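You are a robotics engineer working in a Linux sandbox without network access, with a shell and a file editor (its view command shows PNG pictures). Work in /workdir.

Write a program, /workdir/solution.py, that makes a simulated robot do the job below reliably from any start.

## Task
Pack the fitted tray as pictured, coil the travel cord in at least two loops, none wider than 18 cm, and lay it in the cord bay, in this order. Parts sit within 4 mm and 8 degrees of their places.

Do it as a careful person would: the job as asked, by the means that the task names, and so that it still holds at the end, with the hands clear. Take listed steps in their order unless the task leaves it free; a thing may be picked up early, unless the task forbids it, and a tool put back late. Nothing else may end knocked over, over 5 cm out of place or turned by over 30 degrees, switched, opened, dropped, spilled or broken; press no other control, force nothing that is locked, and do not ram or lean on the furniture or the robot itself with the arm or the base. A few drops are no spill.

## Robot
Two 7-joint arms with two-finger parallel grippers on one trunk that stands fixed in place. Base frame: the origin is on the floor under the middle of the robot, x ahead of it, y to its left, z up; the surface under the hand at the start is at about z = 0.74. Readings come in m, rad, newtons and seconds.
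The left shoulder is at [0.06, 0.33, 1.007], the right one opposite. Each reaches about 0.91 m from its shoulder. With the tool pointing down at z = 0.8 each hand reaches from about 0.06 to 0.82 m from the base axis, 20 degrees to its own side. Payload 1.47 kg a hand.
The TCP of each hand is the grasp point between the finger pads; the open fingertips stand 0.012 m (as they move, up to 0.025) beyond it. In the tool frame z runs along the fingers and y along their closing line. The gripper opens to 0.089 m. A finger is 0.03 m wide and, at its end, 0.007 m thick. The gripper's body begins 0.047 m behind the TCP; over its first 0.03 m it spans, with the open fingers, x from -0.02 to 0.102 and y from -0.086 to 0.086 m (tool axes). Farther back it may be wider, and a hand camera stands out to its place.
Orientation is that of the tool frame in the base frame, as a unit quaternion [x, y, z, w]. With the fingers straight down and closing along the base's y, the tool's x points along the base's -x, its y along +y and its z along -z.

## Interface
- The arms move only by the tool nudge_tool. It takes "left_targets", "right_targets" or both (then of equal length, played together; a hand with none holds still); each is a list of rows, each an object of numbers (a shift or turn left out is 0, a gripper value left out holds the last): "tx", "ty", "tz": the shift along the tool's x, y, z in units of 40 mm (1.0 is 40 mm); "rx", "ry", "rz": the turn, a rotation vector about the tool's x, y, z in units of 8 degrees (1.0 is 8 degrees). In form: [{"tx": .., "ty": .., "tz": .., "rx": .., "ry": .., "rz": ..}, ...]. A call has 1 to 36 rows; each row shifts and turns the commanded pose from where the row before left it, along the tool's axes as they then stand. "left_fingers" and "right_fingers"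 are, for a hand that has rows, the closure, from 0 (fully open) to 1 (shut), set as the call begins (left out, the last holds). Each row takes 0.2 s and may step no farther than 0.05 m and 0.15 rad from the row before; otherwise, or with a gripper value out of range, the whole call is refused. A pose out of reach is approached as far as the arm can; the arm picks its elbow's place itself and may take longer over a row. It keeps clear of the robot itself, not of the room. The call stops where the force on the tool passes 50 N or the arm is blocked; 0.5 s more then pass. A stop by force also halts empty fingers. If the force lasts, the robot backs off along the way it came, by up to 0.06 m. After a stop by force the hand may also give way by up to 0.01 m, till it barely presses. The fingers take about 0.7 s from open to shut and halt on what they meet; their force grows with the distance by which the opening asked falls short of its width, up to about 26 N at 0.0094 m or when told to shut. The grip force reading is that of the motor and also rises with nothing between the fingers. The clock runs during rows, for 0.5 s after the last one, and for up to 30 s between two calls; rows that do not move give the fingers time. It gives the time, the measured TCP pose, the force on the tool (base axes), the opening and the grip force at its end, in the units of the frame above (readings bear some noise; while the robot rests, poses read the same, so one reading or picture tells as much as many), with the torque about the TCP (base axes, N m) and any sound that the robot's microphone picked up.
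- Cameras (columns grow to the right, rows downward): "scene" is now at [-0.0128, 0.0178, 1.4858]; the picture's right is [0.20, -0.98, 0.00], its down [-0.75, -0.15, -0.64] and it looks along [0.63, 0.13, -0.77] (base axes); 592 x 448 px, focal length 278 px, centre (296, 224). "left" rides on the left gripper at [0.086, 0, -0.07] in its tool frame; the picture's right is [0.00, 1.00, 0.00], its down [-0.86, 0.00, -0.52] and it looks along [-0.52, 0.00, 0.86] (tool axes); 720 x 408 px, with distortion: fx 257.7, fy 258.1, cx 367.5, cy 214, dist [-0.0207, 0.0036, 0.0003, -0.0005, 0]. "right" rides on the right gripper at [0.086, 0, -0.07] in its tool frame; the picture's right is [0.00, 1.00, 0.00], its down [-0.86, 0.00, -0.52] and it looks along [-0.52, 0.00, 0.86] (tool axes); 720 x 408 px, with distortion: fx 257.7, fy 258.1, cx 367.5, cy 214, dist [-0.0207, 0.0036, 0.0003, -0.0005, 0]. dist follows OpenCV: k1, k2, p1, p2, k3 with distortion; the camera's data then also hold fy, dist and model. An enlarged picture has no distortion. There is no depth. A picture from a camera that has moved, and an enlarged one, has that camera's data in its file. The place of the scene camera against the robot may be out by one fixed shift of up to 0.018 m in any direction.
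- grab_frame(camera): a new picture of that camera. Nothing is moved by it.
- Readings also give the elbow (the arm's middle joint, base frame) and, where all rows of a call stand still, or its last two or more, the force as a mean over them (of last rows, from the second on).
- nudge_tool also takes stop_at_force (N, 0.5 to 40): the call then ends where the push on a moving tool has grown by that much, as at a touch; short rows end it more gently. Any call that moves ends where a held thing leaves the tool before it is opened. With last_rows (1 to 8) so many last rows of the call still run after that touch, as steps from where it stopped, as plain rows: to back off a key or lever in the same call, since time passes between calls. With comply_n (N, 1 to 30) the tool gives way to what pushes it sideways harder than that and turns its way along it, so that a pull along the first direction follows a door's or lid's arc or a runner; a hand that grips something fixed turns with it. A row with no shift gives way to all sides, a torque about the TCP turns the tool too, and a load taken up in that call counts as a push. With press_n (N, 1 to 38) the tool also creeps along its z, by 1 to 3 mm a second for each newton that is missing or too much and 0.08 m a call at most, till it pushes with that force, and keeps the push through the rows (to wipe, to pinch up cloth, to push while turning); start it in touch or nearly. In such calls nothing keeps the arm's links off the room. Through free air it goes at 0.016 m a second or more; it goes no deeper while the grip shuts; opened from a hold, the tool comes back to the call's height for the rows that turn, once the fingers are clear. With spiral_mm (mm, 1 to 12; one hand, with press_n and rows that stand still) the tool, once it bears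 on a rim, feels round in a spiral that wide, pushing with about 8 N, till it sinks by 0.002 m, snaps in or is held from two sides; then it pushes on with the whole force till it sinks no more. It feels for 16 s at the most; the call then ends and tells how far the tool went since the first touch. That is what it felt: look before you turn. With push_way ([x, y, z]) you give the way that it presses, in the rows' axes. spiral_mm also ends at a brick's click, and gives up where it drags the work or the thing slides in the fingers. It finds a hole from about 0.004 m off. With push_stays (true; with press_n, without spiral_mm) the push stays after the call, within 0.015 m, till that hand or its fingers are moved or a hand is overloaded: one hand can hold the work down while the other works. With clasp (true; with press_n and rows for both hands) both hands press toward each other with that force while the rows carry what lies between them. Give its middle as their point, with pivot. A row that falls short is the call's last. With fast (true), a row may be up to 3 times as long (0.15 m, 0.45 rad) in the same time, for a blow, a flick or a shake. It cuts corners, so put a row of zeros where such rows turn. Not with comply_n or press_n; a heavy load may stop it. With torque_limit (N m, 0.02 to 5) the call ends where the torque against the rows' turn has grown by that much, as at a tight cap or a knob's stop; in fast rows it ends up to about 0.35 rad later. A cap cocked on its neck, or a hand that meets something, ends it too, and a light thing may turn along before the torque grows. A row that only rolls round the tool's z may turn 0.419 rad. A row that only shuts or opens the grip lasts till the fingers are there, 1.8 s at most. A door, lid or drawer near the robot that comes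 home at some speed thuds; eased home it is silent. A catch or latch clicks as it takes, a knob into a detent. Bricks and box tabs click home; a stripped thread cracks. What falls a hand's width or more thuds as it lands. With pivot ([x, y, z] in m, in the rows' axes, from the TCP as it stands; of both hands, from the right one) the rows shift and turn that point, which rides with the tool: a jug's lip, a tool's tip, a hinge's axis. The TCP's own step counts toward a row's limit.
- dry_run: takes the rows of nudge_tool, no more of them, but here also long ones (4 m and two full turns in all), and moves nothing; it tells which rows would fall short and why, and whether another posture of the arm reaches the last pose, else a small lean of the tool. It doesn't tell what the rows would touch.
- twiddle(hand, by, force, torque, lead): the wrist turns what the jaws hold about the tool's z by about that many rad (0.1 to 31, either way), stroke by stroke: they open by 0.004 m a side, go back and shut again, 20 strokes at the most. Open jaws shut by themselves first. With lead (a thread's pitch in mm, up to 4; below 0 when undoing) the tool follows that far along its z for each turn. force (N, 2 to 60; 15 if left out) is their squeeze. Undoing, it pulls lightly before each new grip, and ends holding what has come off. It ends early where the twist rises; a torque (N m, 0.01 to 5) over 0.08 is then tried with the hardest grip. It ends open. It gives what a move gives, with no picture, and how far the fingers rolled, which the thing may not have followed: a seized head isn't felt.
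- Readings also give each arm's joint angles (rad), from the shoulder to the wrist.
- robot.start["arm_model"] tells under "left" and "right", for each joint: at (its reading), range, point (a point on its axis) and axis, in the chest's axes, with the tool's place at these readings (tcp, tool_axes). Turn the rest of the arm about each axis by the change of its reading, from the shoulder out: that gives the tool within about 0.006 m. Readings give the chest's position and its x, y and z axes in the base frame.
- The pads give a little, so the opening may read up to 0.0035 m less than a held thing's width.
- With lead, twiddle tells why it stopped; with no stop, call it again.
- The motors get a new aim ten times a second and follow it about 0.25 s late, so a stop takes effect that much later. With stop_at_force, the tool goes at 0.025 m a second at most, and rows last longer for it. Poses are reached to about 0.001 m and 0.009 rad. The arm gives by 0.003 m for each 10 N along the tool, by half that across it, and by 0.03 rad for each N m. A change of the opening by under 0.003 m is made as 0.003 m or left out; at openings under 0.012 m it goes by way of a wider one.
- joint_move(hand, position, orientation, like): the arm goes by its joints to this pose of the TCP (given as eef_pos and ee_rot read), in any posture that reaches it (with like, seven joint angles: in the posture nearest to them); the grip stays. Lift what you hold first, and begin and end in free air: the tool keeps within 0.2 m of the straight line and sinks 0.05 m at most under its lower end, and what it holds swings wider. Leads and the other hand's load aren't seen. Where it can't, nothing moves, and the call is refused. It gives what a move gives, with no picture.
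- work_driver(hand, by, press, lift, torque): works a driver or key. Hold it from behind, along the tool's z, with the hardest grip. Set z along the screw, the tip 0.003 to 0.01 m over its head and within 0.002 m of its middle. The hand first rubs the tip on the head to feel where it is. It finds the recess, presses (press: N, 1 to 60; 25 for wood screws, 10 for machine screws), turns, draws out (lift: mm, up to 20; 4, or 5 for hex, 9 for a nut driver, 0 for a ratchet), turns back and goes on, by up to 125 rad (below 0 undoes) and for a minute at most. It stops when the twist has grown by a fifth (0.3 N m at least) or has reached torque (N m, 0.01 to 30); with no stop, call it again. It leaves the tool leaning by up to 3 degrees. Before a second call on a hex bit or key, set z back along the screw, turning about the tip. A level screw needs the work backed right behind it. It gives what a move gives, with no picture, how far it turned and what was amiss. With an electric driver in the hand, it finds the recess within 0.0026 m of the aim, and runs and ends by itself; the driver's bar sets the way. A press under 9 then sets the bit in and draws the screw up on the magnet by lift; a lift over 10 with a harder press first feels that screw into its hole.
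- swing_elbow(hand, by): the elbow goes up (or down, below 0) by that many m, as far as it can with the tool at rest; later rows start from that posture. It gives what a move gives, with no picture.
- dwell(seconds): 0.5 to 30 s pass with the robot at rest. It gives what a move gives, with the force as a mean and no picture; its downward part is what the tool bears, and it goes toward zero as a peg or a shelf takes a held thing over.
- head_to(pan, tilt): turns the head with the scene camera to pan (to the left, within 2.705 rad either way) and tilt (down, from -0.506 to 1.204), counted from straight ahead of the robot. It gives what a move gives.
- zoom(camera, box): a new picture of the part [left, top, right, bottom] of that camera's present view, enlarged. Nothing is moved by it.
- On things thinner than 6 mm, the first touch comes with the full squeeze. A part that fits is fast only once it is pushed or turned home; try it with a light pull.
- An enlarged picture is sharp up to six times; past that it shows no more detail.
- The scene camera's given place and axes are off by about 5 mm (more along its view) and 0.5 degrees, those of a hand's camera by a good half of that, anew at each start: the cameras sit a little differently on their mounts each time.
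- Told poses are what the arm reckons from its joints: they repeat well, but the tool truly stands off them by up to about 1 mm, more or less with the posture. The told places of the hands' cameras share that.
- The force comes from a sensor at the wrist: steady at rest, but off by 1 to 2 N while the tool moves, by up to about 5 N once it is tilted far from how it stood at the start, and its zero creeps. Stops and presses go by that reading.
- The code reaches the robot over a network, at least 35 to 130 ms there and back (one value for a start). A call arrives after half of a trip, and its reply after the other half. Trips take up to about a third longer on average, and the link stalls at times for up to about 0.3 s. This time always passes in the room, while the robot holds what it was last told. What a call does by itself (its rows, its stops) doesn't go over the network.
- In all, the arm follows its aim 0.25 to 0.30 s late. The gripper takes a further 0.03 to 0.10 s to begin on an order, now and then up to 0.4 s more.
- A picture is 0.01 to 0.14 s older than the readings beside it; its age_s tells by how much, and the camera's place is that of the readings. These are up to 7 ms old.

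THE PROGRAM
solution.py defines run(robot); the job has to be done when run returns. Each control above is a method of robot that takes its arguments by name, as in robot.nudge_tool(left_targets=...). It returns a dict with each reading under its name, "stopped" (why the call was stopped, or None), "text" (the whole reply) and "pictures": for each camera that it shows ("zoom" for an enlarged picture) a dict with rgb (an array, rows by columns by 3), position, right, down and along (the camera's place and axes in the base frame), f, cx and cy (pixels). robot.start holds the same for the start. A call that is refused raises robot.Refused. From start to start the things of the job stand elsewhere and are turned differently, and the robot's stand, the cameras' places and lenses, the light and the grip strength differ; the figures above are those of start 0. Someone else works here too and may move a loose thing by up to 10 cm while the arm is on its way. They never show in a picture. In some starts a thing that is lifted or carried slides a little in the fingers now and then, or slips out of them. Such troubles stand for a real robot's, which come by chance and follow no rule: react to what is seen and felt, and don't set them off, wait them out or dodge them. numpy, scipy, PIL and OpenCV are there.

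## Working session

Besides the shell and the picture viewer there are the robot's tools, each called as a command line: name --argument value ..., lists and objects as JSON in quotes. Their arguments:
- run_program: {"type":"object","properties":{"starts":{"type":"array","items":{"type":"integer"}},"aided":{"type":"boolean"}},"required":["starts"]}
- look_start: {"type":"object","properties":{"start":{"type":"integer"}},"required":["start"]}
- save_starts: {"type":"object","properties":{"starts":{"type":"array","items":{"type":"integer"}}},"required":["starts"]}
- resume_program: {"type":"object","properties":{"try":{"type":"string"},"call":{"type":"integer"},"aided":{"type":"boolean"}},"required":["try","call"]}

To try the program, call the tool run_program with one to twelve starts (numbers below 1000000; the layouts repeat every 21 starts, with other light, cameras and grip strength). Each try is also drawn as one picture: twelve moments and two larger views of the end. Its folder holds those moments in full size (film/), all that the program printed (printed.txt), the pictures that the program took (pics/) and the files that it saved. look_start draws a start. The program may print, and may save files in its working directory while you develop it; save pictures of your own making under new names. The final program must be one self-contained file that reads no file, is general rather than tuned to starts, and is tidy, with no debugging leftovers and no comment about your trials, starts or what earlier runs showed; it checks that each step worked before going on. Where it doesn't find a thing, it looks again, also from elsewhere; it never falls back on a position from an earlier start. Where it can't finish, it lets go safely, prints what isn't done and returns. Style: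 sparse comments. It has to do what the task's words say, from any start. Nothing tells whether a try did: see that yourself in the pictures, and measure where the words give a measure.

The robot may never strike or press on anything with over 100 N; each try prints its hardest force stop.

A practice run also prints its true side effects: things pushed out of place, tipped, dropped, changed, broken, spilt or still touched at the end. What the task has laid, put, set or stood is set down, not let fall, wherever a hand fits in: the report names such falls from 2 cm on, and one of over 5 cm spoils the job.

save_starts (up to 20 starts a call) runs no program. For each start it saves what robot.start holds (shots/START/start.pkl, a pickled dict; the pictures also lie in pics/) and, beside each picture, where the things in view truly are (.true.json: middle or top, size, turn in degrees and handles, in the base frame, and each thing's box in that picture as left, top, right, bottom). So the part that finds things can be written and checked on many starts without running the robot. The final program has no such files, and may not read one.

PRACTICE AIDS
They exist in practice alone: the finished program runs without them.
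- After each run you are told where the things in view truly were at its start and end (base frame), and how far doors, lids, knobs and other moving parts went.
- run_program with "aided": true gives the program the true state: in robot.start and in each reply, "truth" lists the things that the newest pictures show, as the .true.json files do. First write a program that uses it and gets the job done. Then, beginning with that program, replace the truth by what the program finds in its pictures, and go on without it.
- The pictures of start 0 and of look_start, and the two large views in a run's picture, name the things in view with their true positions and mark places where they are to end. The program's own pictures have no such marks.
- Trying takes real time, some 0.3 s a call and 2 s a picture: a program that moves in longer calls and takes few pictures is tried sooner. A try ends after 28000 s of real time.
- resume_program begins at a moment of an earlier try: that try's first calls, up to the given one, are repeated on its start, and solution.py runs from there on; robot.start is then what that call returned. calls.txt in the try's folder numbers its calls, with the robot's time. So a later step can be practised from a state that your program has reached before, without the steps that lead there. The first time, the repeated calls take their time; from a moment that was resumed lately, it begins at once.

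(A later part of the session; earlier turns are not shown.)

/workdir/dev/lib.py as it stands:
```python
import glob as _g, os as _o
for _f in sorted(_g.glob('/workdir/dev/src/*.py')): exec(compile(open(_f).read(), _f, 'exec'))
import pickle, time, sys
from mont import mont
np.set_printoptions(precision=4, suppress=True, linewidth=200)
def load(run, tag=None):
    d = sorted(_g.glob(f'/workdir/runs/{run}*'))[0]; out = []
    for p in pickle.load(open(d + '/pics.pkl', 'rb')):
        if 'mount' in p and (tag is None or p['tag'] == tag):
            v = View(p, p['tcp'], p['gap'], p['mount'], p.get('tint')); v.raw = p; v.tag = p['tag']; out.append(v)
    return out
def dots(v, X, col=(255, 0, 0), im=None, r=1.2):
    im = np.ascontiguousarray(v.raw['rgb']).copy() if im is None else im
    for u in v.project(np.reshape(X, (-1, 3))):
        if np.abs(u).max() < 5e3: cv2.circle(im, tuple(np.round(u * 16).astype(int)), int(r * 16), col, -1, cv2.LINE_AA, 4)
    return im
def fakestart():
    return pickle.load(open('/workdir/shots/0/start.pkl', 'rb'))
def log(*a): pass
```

View /tmp/b.png

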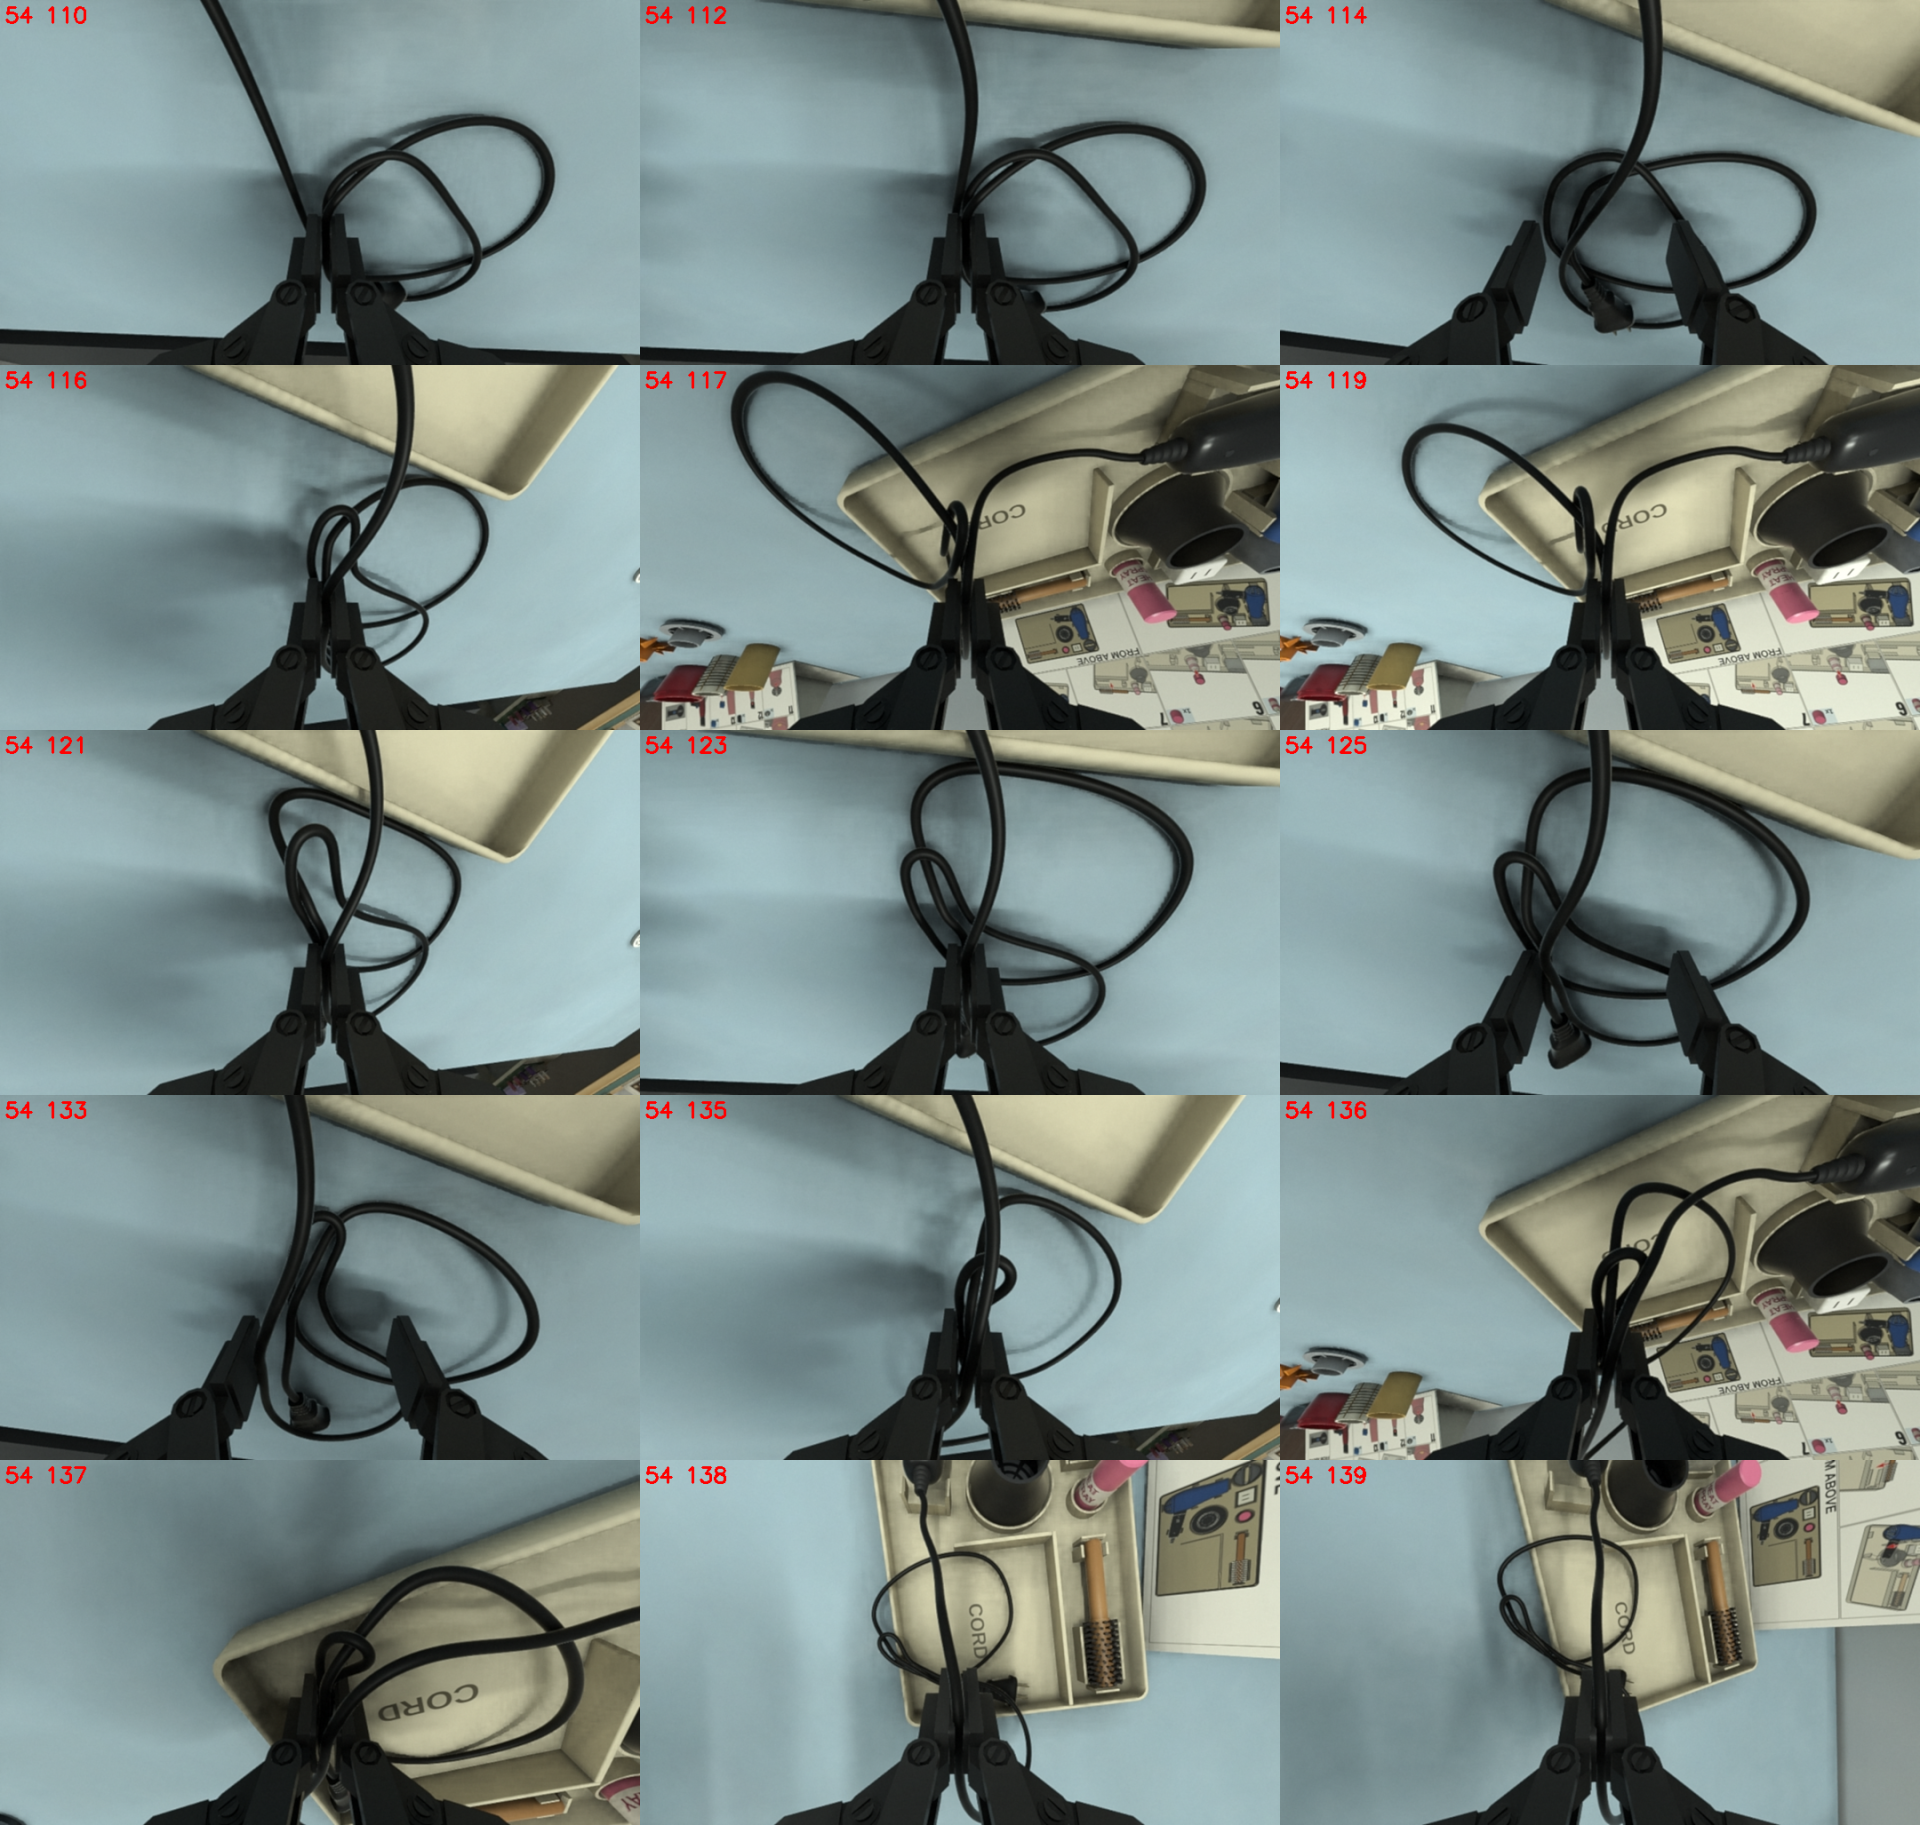

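View /tmp/a.png

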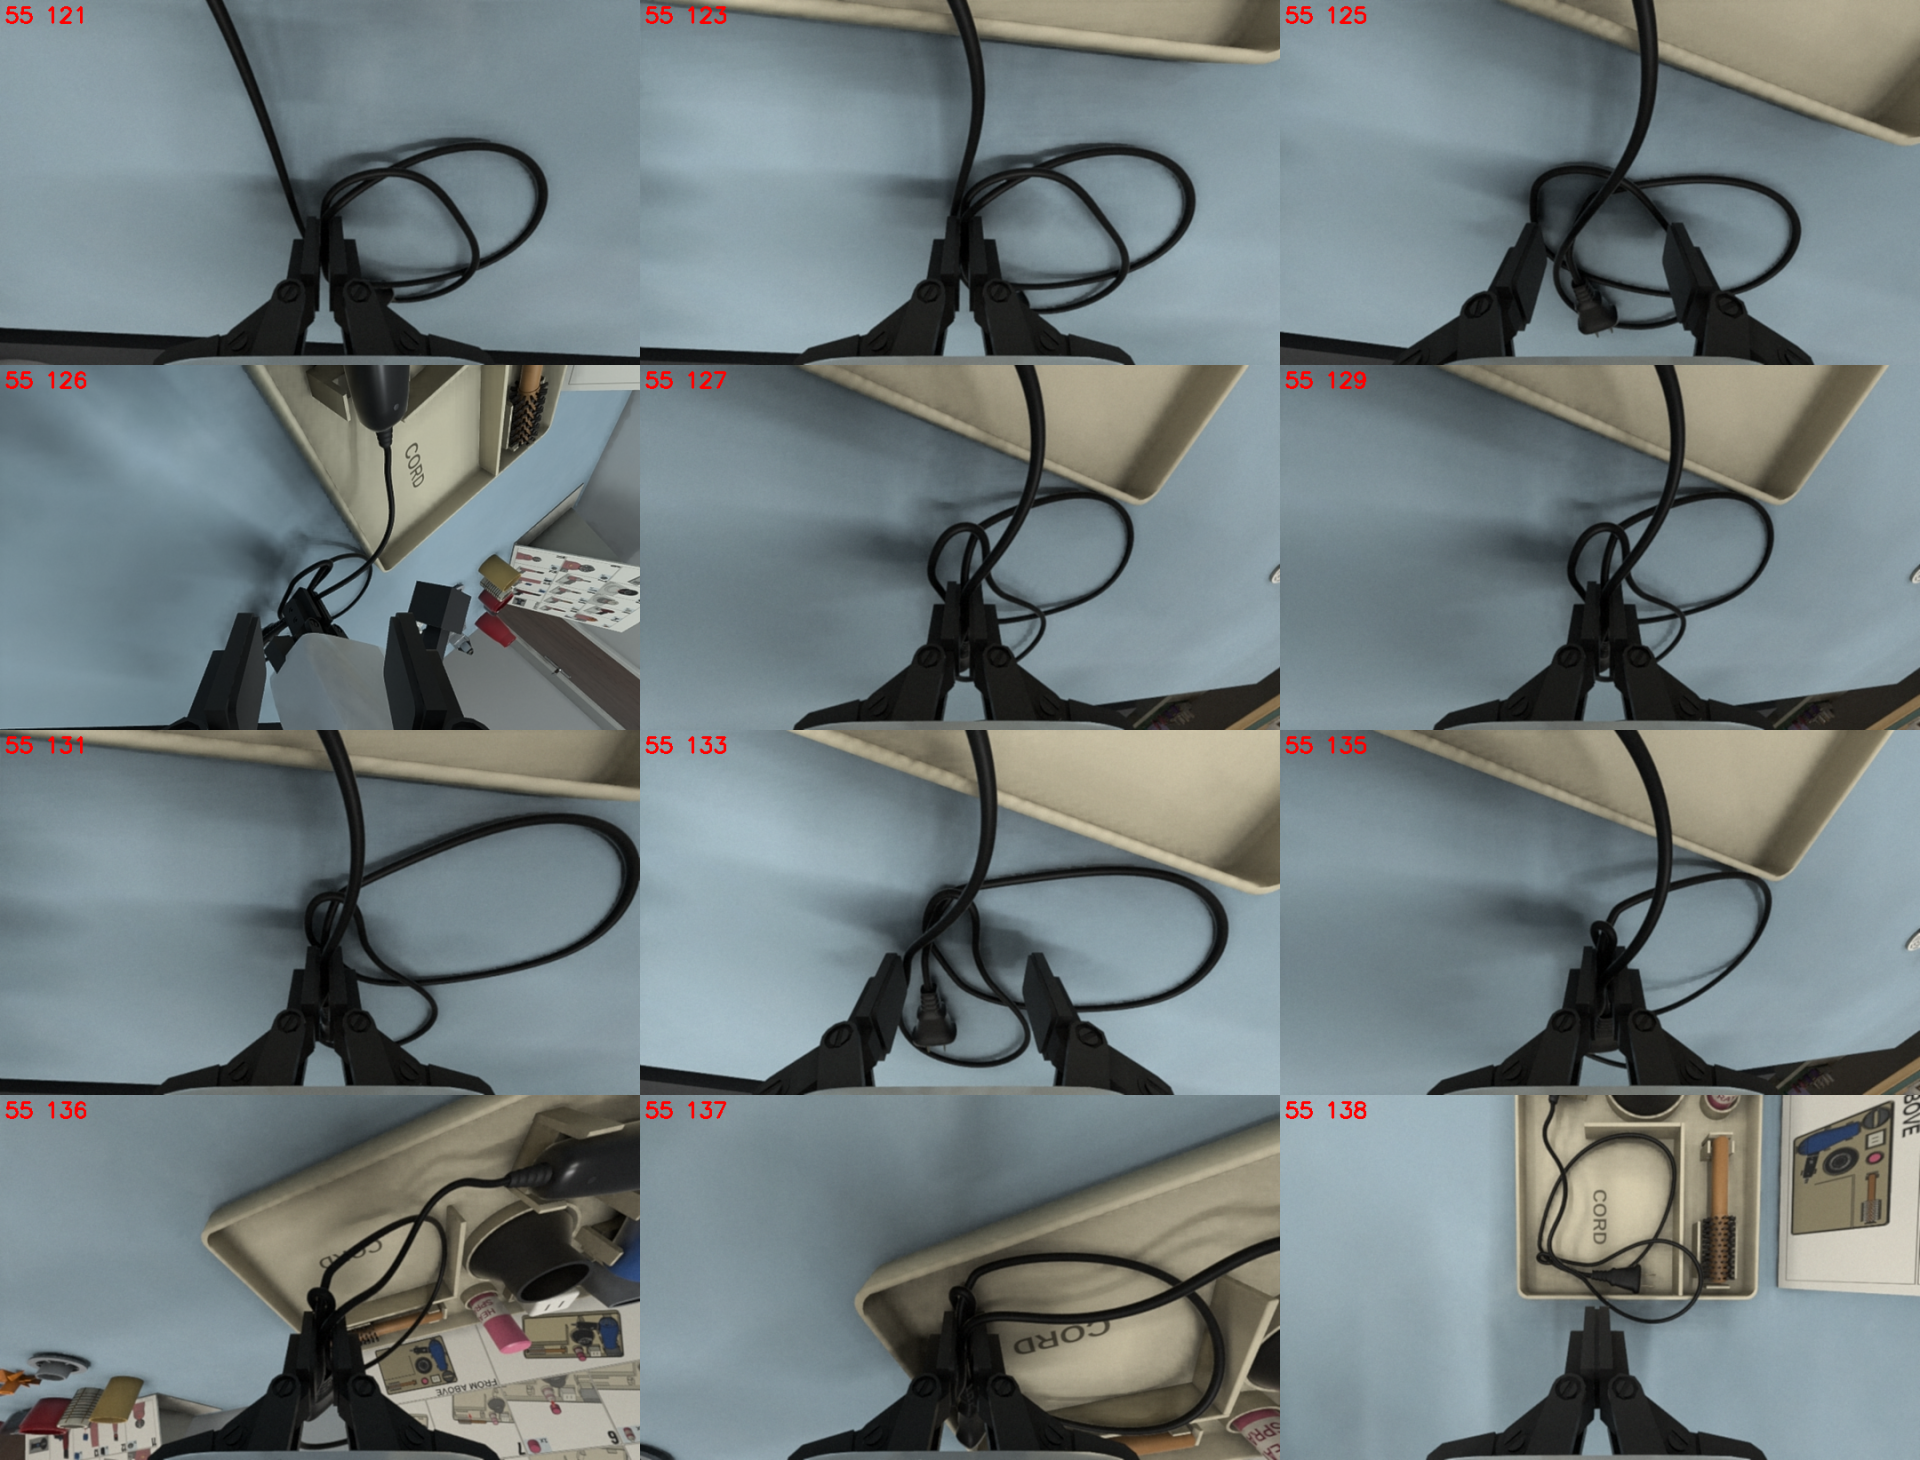

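```bash
cd /workdir && for d in runs/057_* runs/058_*; do echo "== $d $(awk '/PACKED/{f=1} f' $d/log.txt | grep -E '^trace' | tail -n +2 | sed -E 's/.*\] ([0-9.]+) ([0-9.]+) \[([0-9.]+) *\] \[([0-9.]+) *\] \[.*\] \[(.*)\] \[(.*)\].*/(\1 \2 f\3 t\4 a\6)/' | head -4 | tr '\n' ' ')"; awk '/PACKED/{f=1} f' $d/log.txt | grep -E '^(touch|pinch|lead |coiled|tuck)' | awk '{if($1=="pinch")printf "%d ",$2*10000; else if($1=="touch") printf "T%s ",$2; else if($1=="lead") printf "L "; else if($1=="tuck") printf "TUCK "; else printf "C[%s %s %s] ",$5,$6,$7}' | cut -c1-260; echo; done; cat dev/t_w.py
```

```text
== runs/057_start37 (244.0 240.0 f0.6309 t0.0579 a85.2) 
T0.7404 47 T0.7408 47 44 44 L C[2.28 [0.1601 0.1413]] 

== runs/057_start40 (240.0 241.0 f0.6348 t0.0559 a91.9) 
T0.7411 43 T0.7414 43 L C[2.29 [0.1499 0.1476]] 

== runs/057_start42 (235.0 234.0 f0.6229 t0.0539 a86.7) 
T0.7404 44 T0.7404 44 L C[2.22 [0.1624 0.1474]] TUCK C[2.23 [0.1475 0.1616]] TUCK C[2.23 [0.1528 0.1597]] 

== runs/057_start43 (234.0 242.0 f0.6388 t0.0519 a87.7) 
T0.7405 47 T0.7404 81 76 81 81 59 76 56 67 47 L C[2.19 [0.164 0.1588]] TUCK C[2.21 [0.1618 0.1591]] TUCK C[2.16 [0.1576 0.1695]] TUCK C[2.15 [0.1568 0.1661]] TUCK C[2.23 [0.1539 0.1622]] 

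== runs/057_start44 (240.0 241.0 f0.6408 t0.0519 a88.7) (240.0 237.0 f0.6289 t0.0679 a88.9) (488.0 558.0 f0.3593 t0.2815 a10.9) trace 0.4 0.11 end [-0.1045  0.4999  0.7429] -358.0 208.0 #123 
T0.7403 49 49 T0.7401 73 80 73 84 66 63 59 77 63 73 59 49 L 

== runs/057_start45 (239.0 235.0 f0.6209 t0.0459 a85.2) (228.0 229.0 f0.6289 t0.0539 a98.1) trace 0.54 0.0 end [-0.4869  0.0769  0.7423] 84.0 546.0 #138 trace 0.69 0.45 end [-0.1947 -0.4005  0.7412] 290.0 294.0 #145 
T0.7403 47 88 60 47 T0.7405 68 76 84 80 68 80 68 76 76 80 68 80 L T0.7406 47 47 84 64 68 68 64 80 60 76 72 80 L 

== runs/057_start46 (239.0 242.0 f0.6408 t0.0519 a90.2) (234.0 232.0 f0.6348 t0.0599 a91.9) 
T0.7405 47 T0.7404 44 L C[2.29 [0.1548 0.1418]] TUCK C[2.29 [0.1451 0.1564]] 

== runs/057_start48 (234.0 240.0 f0.6348 t0.0539 a86.7) 
T0.7405 47 T0.7402 45 L C[2.26 [0.1573 0.1424]] TUCK C[2.29 [0.1479 0.1476]] 

== runs/057_start49 (235.0 240.0 f0.6328 t0.0539 a81.5) 
T0.7404 47 T0.7403 44 L C[2.29 [0.1618 0.1413]] 

== runs/057_start50 (235.0 241.0 f0.6388 t0.0539 a86.7) 
T0.7401 50 T0.7437 T0.7401 79 83 79 89 79 83 79 83 79 79 63 76 L C[2.29 [0.1609 0.155] TUCK C[2.23 [0.1673 0.1604]] 

== runs/057_start51 (240.0 242.0 f0.6388 t0.0559 a82.6) 
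T0.7401 49 T0.7407 56 43 L C[2.31 [0.1616 0.1387]] 

== runs/057_start52 (235.0 234.0 f0.6189 t0.0519 a86.6) (235.0 233.0 f0.6328 t0.0639 a91.9) 
T0.7403 47 T0.745 T0.7406 80 76 76 84 80 84 80 88 80 88 80 84 L C[2.25 [0.1561 0.159] 

== runs/058_start44 

== runs/058_start45 (236.0 240.0 f0.6348 t0.0539 a86.7) (231.0 239.0 f0.6249 t0.0739 a86.7) (236.0 239.0 f0.6348 t0.0639 a86.7) 
T0.7404 60 64 56 68 64 60 47 T0.7409 56 68 68 76 84 76 80 76 80 80 80 80 L C[2.25 [0.1644 0.1735]] TUCK C[3.48 [0.0831 0.1353]] C[3.6 [0.1448] z] 

== runs/058_start53 (240.0 240.0 f0.6269 t0.0619 a81.5) 
T0.7402 44 T0.7406 44 L C[2.29 [0.1612 0.1425]] 

== runs/058_start54 (241.0 240.0 f0.6309 t0.0599 a85.2) 
T0.7404 47 T0.7459 T0.745 81 84 69 45 L T0.7456 T0.7456 81 57 75 72 75 63 39 L T0.7405 84 84 84 84 84 81 84 84 84 87 84 87 L C[5.69 [0.053 0.055] C[1.55 [0.2587] z] 

== runs/058_start55 (234.0 240.0 f0.6328 t0.0599 a84.) 
T0.7406 47 T0.745 T0.745 79 72 56 67 67 67 43 L T0.745 T0.7403 84 79 84 79 84 84 84 84 79 84 89 79 L C[0.47 [0.2074] z] C[0.5 [0.2062] z] 

== runs/058_start56 (240.0 240.0 f0.6249 t0.0659 a86.7) 
T0.7405 47 T0.7406 44 L C[2.26 [0.1492 0.1495]] TUCK C[2.29 [0.1419 0.1515]] 

== runs/058_start57 (239.0 239.0 f0.6289 t0.0639 a82.6) 
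T0.7403 61 47 T0.7403 44 L 

== runs/058_start58 (240.0 241.0 f0.6249 t0.0659 a81.5) 
T0.7405 47 T0.7407 53 44 L C[2.28 [0.1537 0.1457]] TUCK C[2.29 [0.1558 0.1388]] 

== runs/058_start59 (235.0 239.0 f0.6309 t0.0619 a88.9) 
T0.74 47 T0.7401 43 L C[2.33 [0.1579 0.1418]] TUCK C[2.32 [0.1397 0.1601]] 

== runs/058_start60 (240.0 241.0 f0.6249 t0.0639 a81.5) 
T0.7404 47 T0.7404 43 L C[2.29 [0.1513 0.1426]] 

import sys; sys.path.insert(0,'/workdir/dev')
from lib import *
ims=[]
for run in sys.argv[1].split():
    vs=load(run,'w')
    for i in eval(sys.argv[2]):
        im=np.ascontiguousarray(vs[i].raw['rgb']); H,W=im.shape[:2]; im=im[:,int(W*.2):int(W*.8)].copy(); im=(255*(im/255)**.75).astype(np.uint8); cv2.putText(im,f'{run[-2:]} {i}',(5,25),0,.8,(255,0,0),2); ims.append(im)
mont(ims,int(sys.argv[3]),size=int(sys.argv[4]))
```

```bash
cd /workdir && python3 dev/t_w.py "058_start53 058_start54 058_start55 058_start56 058_start58 058_start59 058_start45 057_start43 057_start44 057_start45 057_start50 057_start52" "[1,3,5]" 6 330
```

```text
(no output)
```

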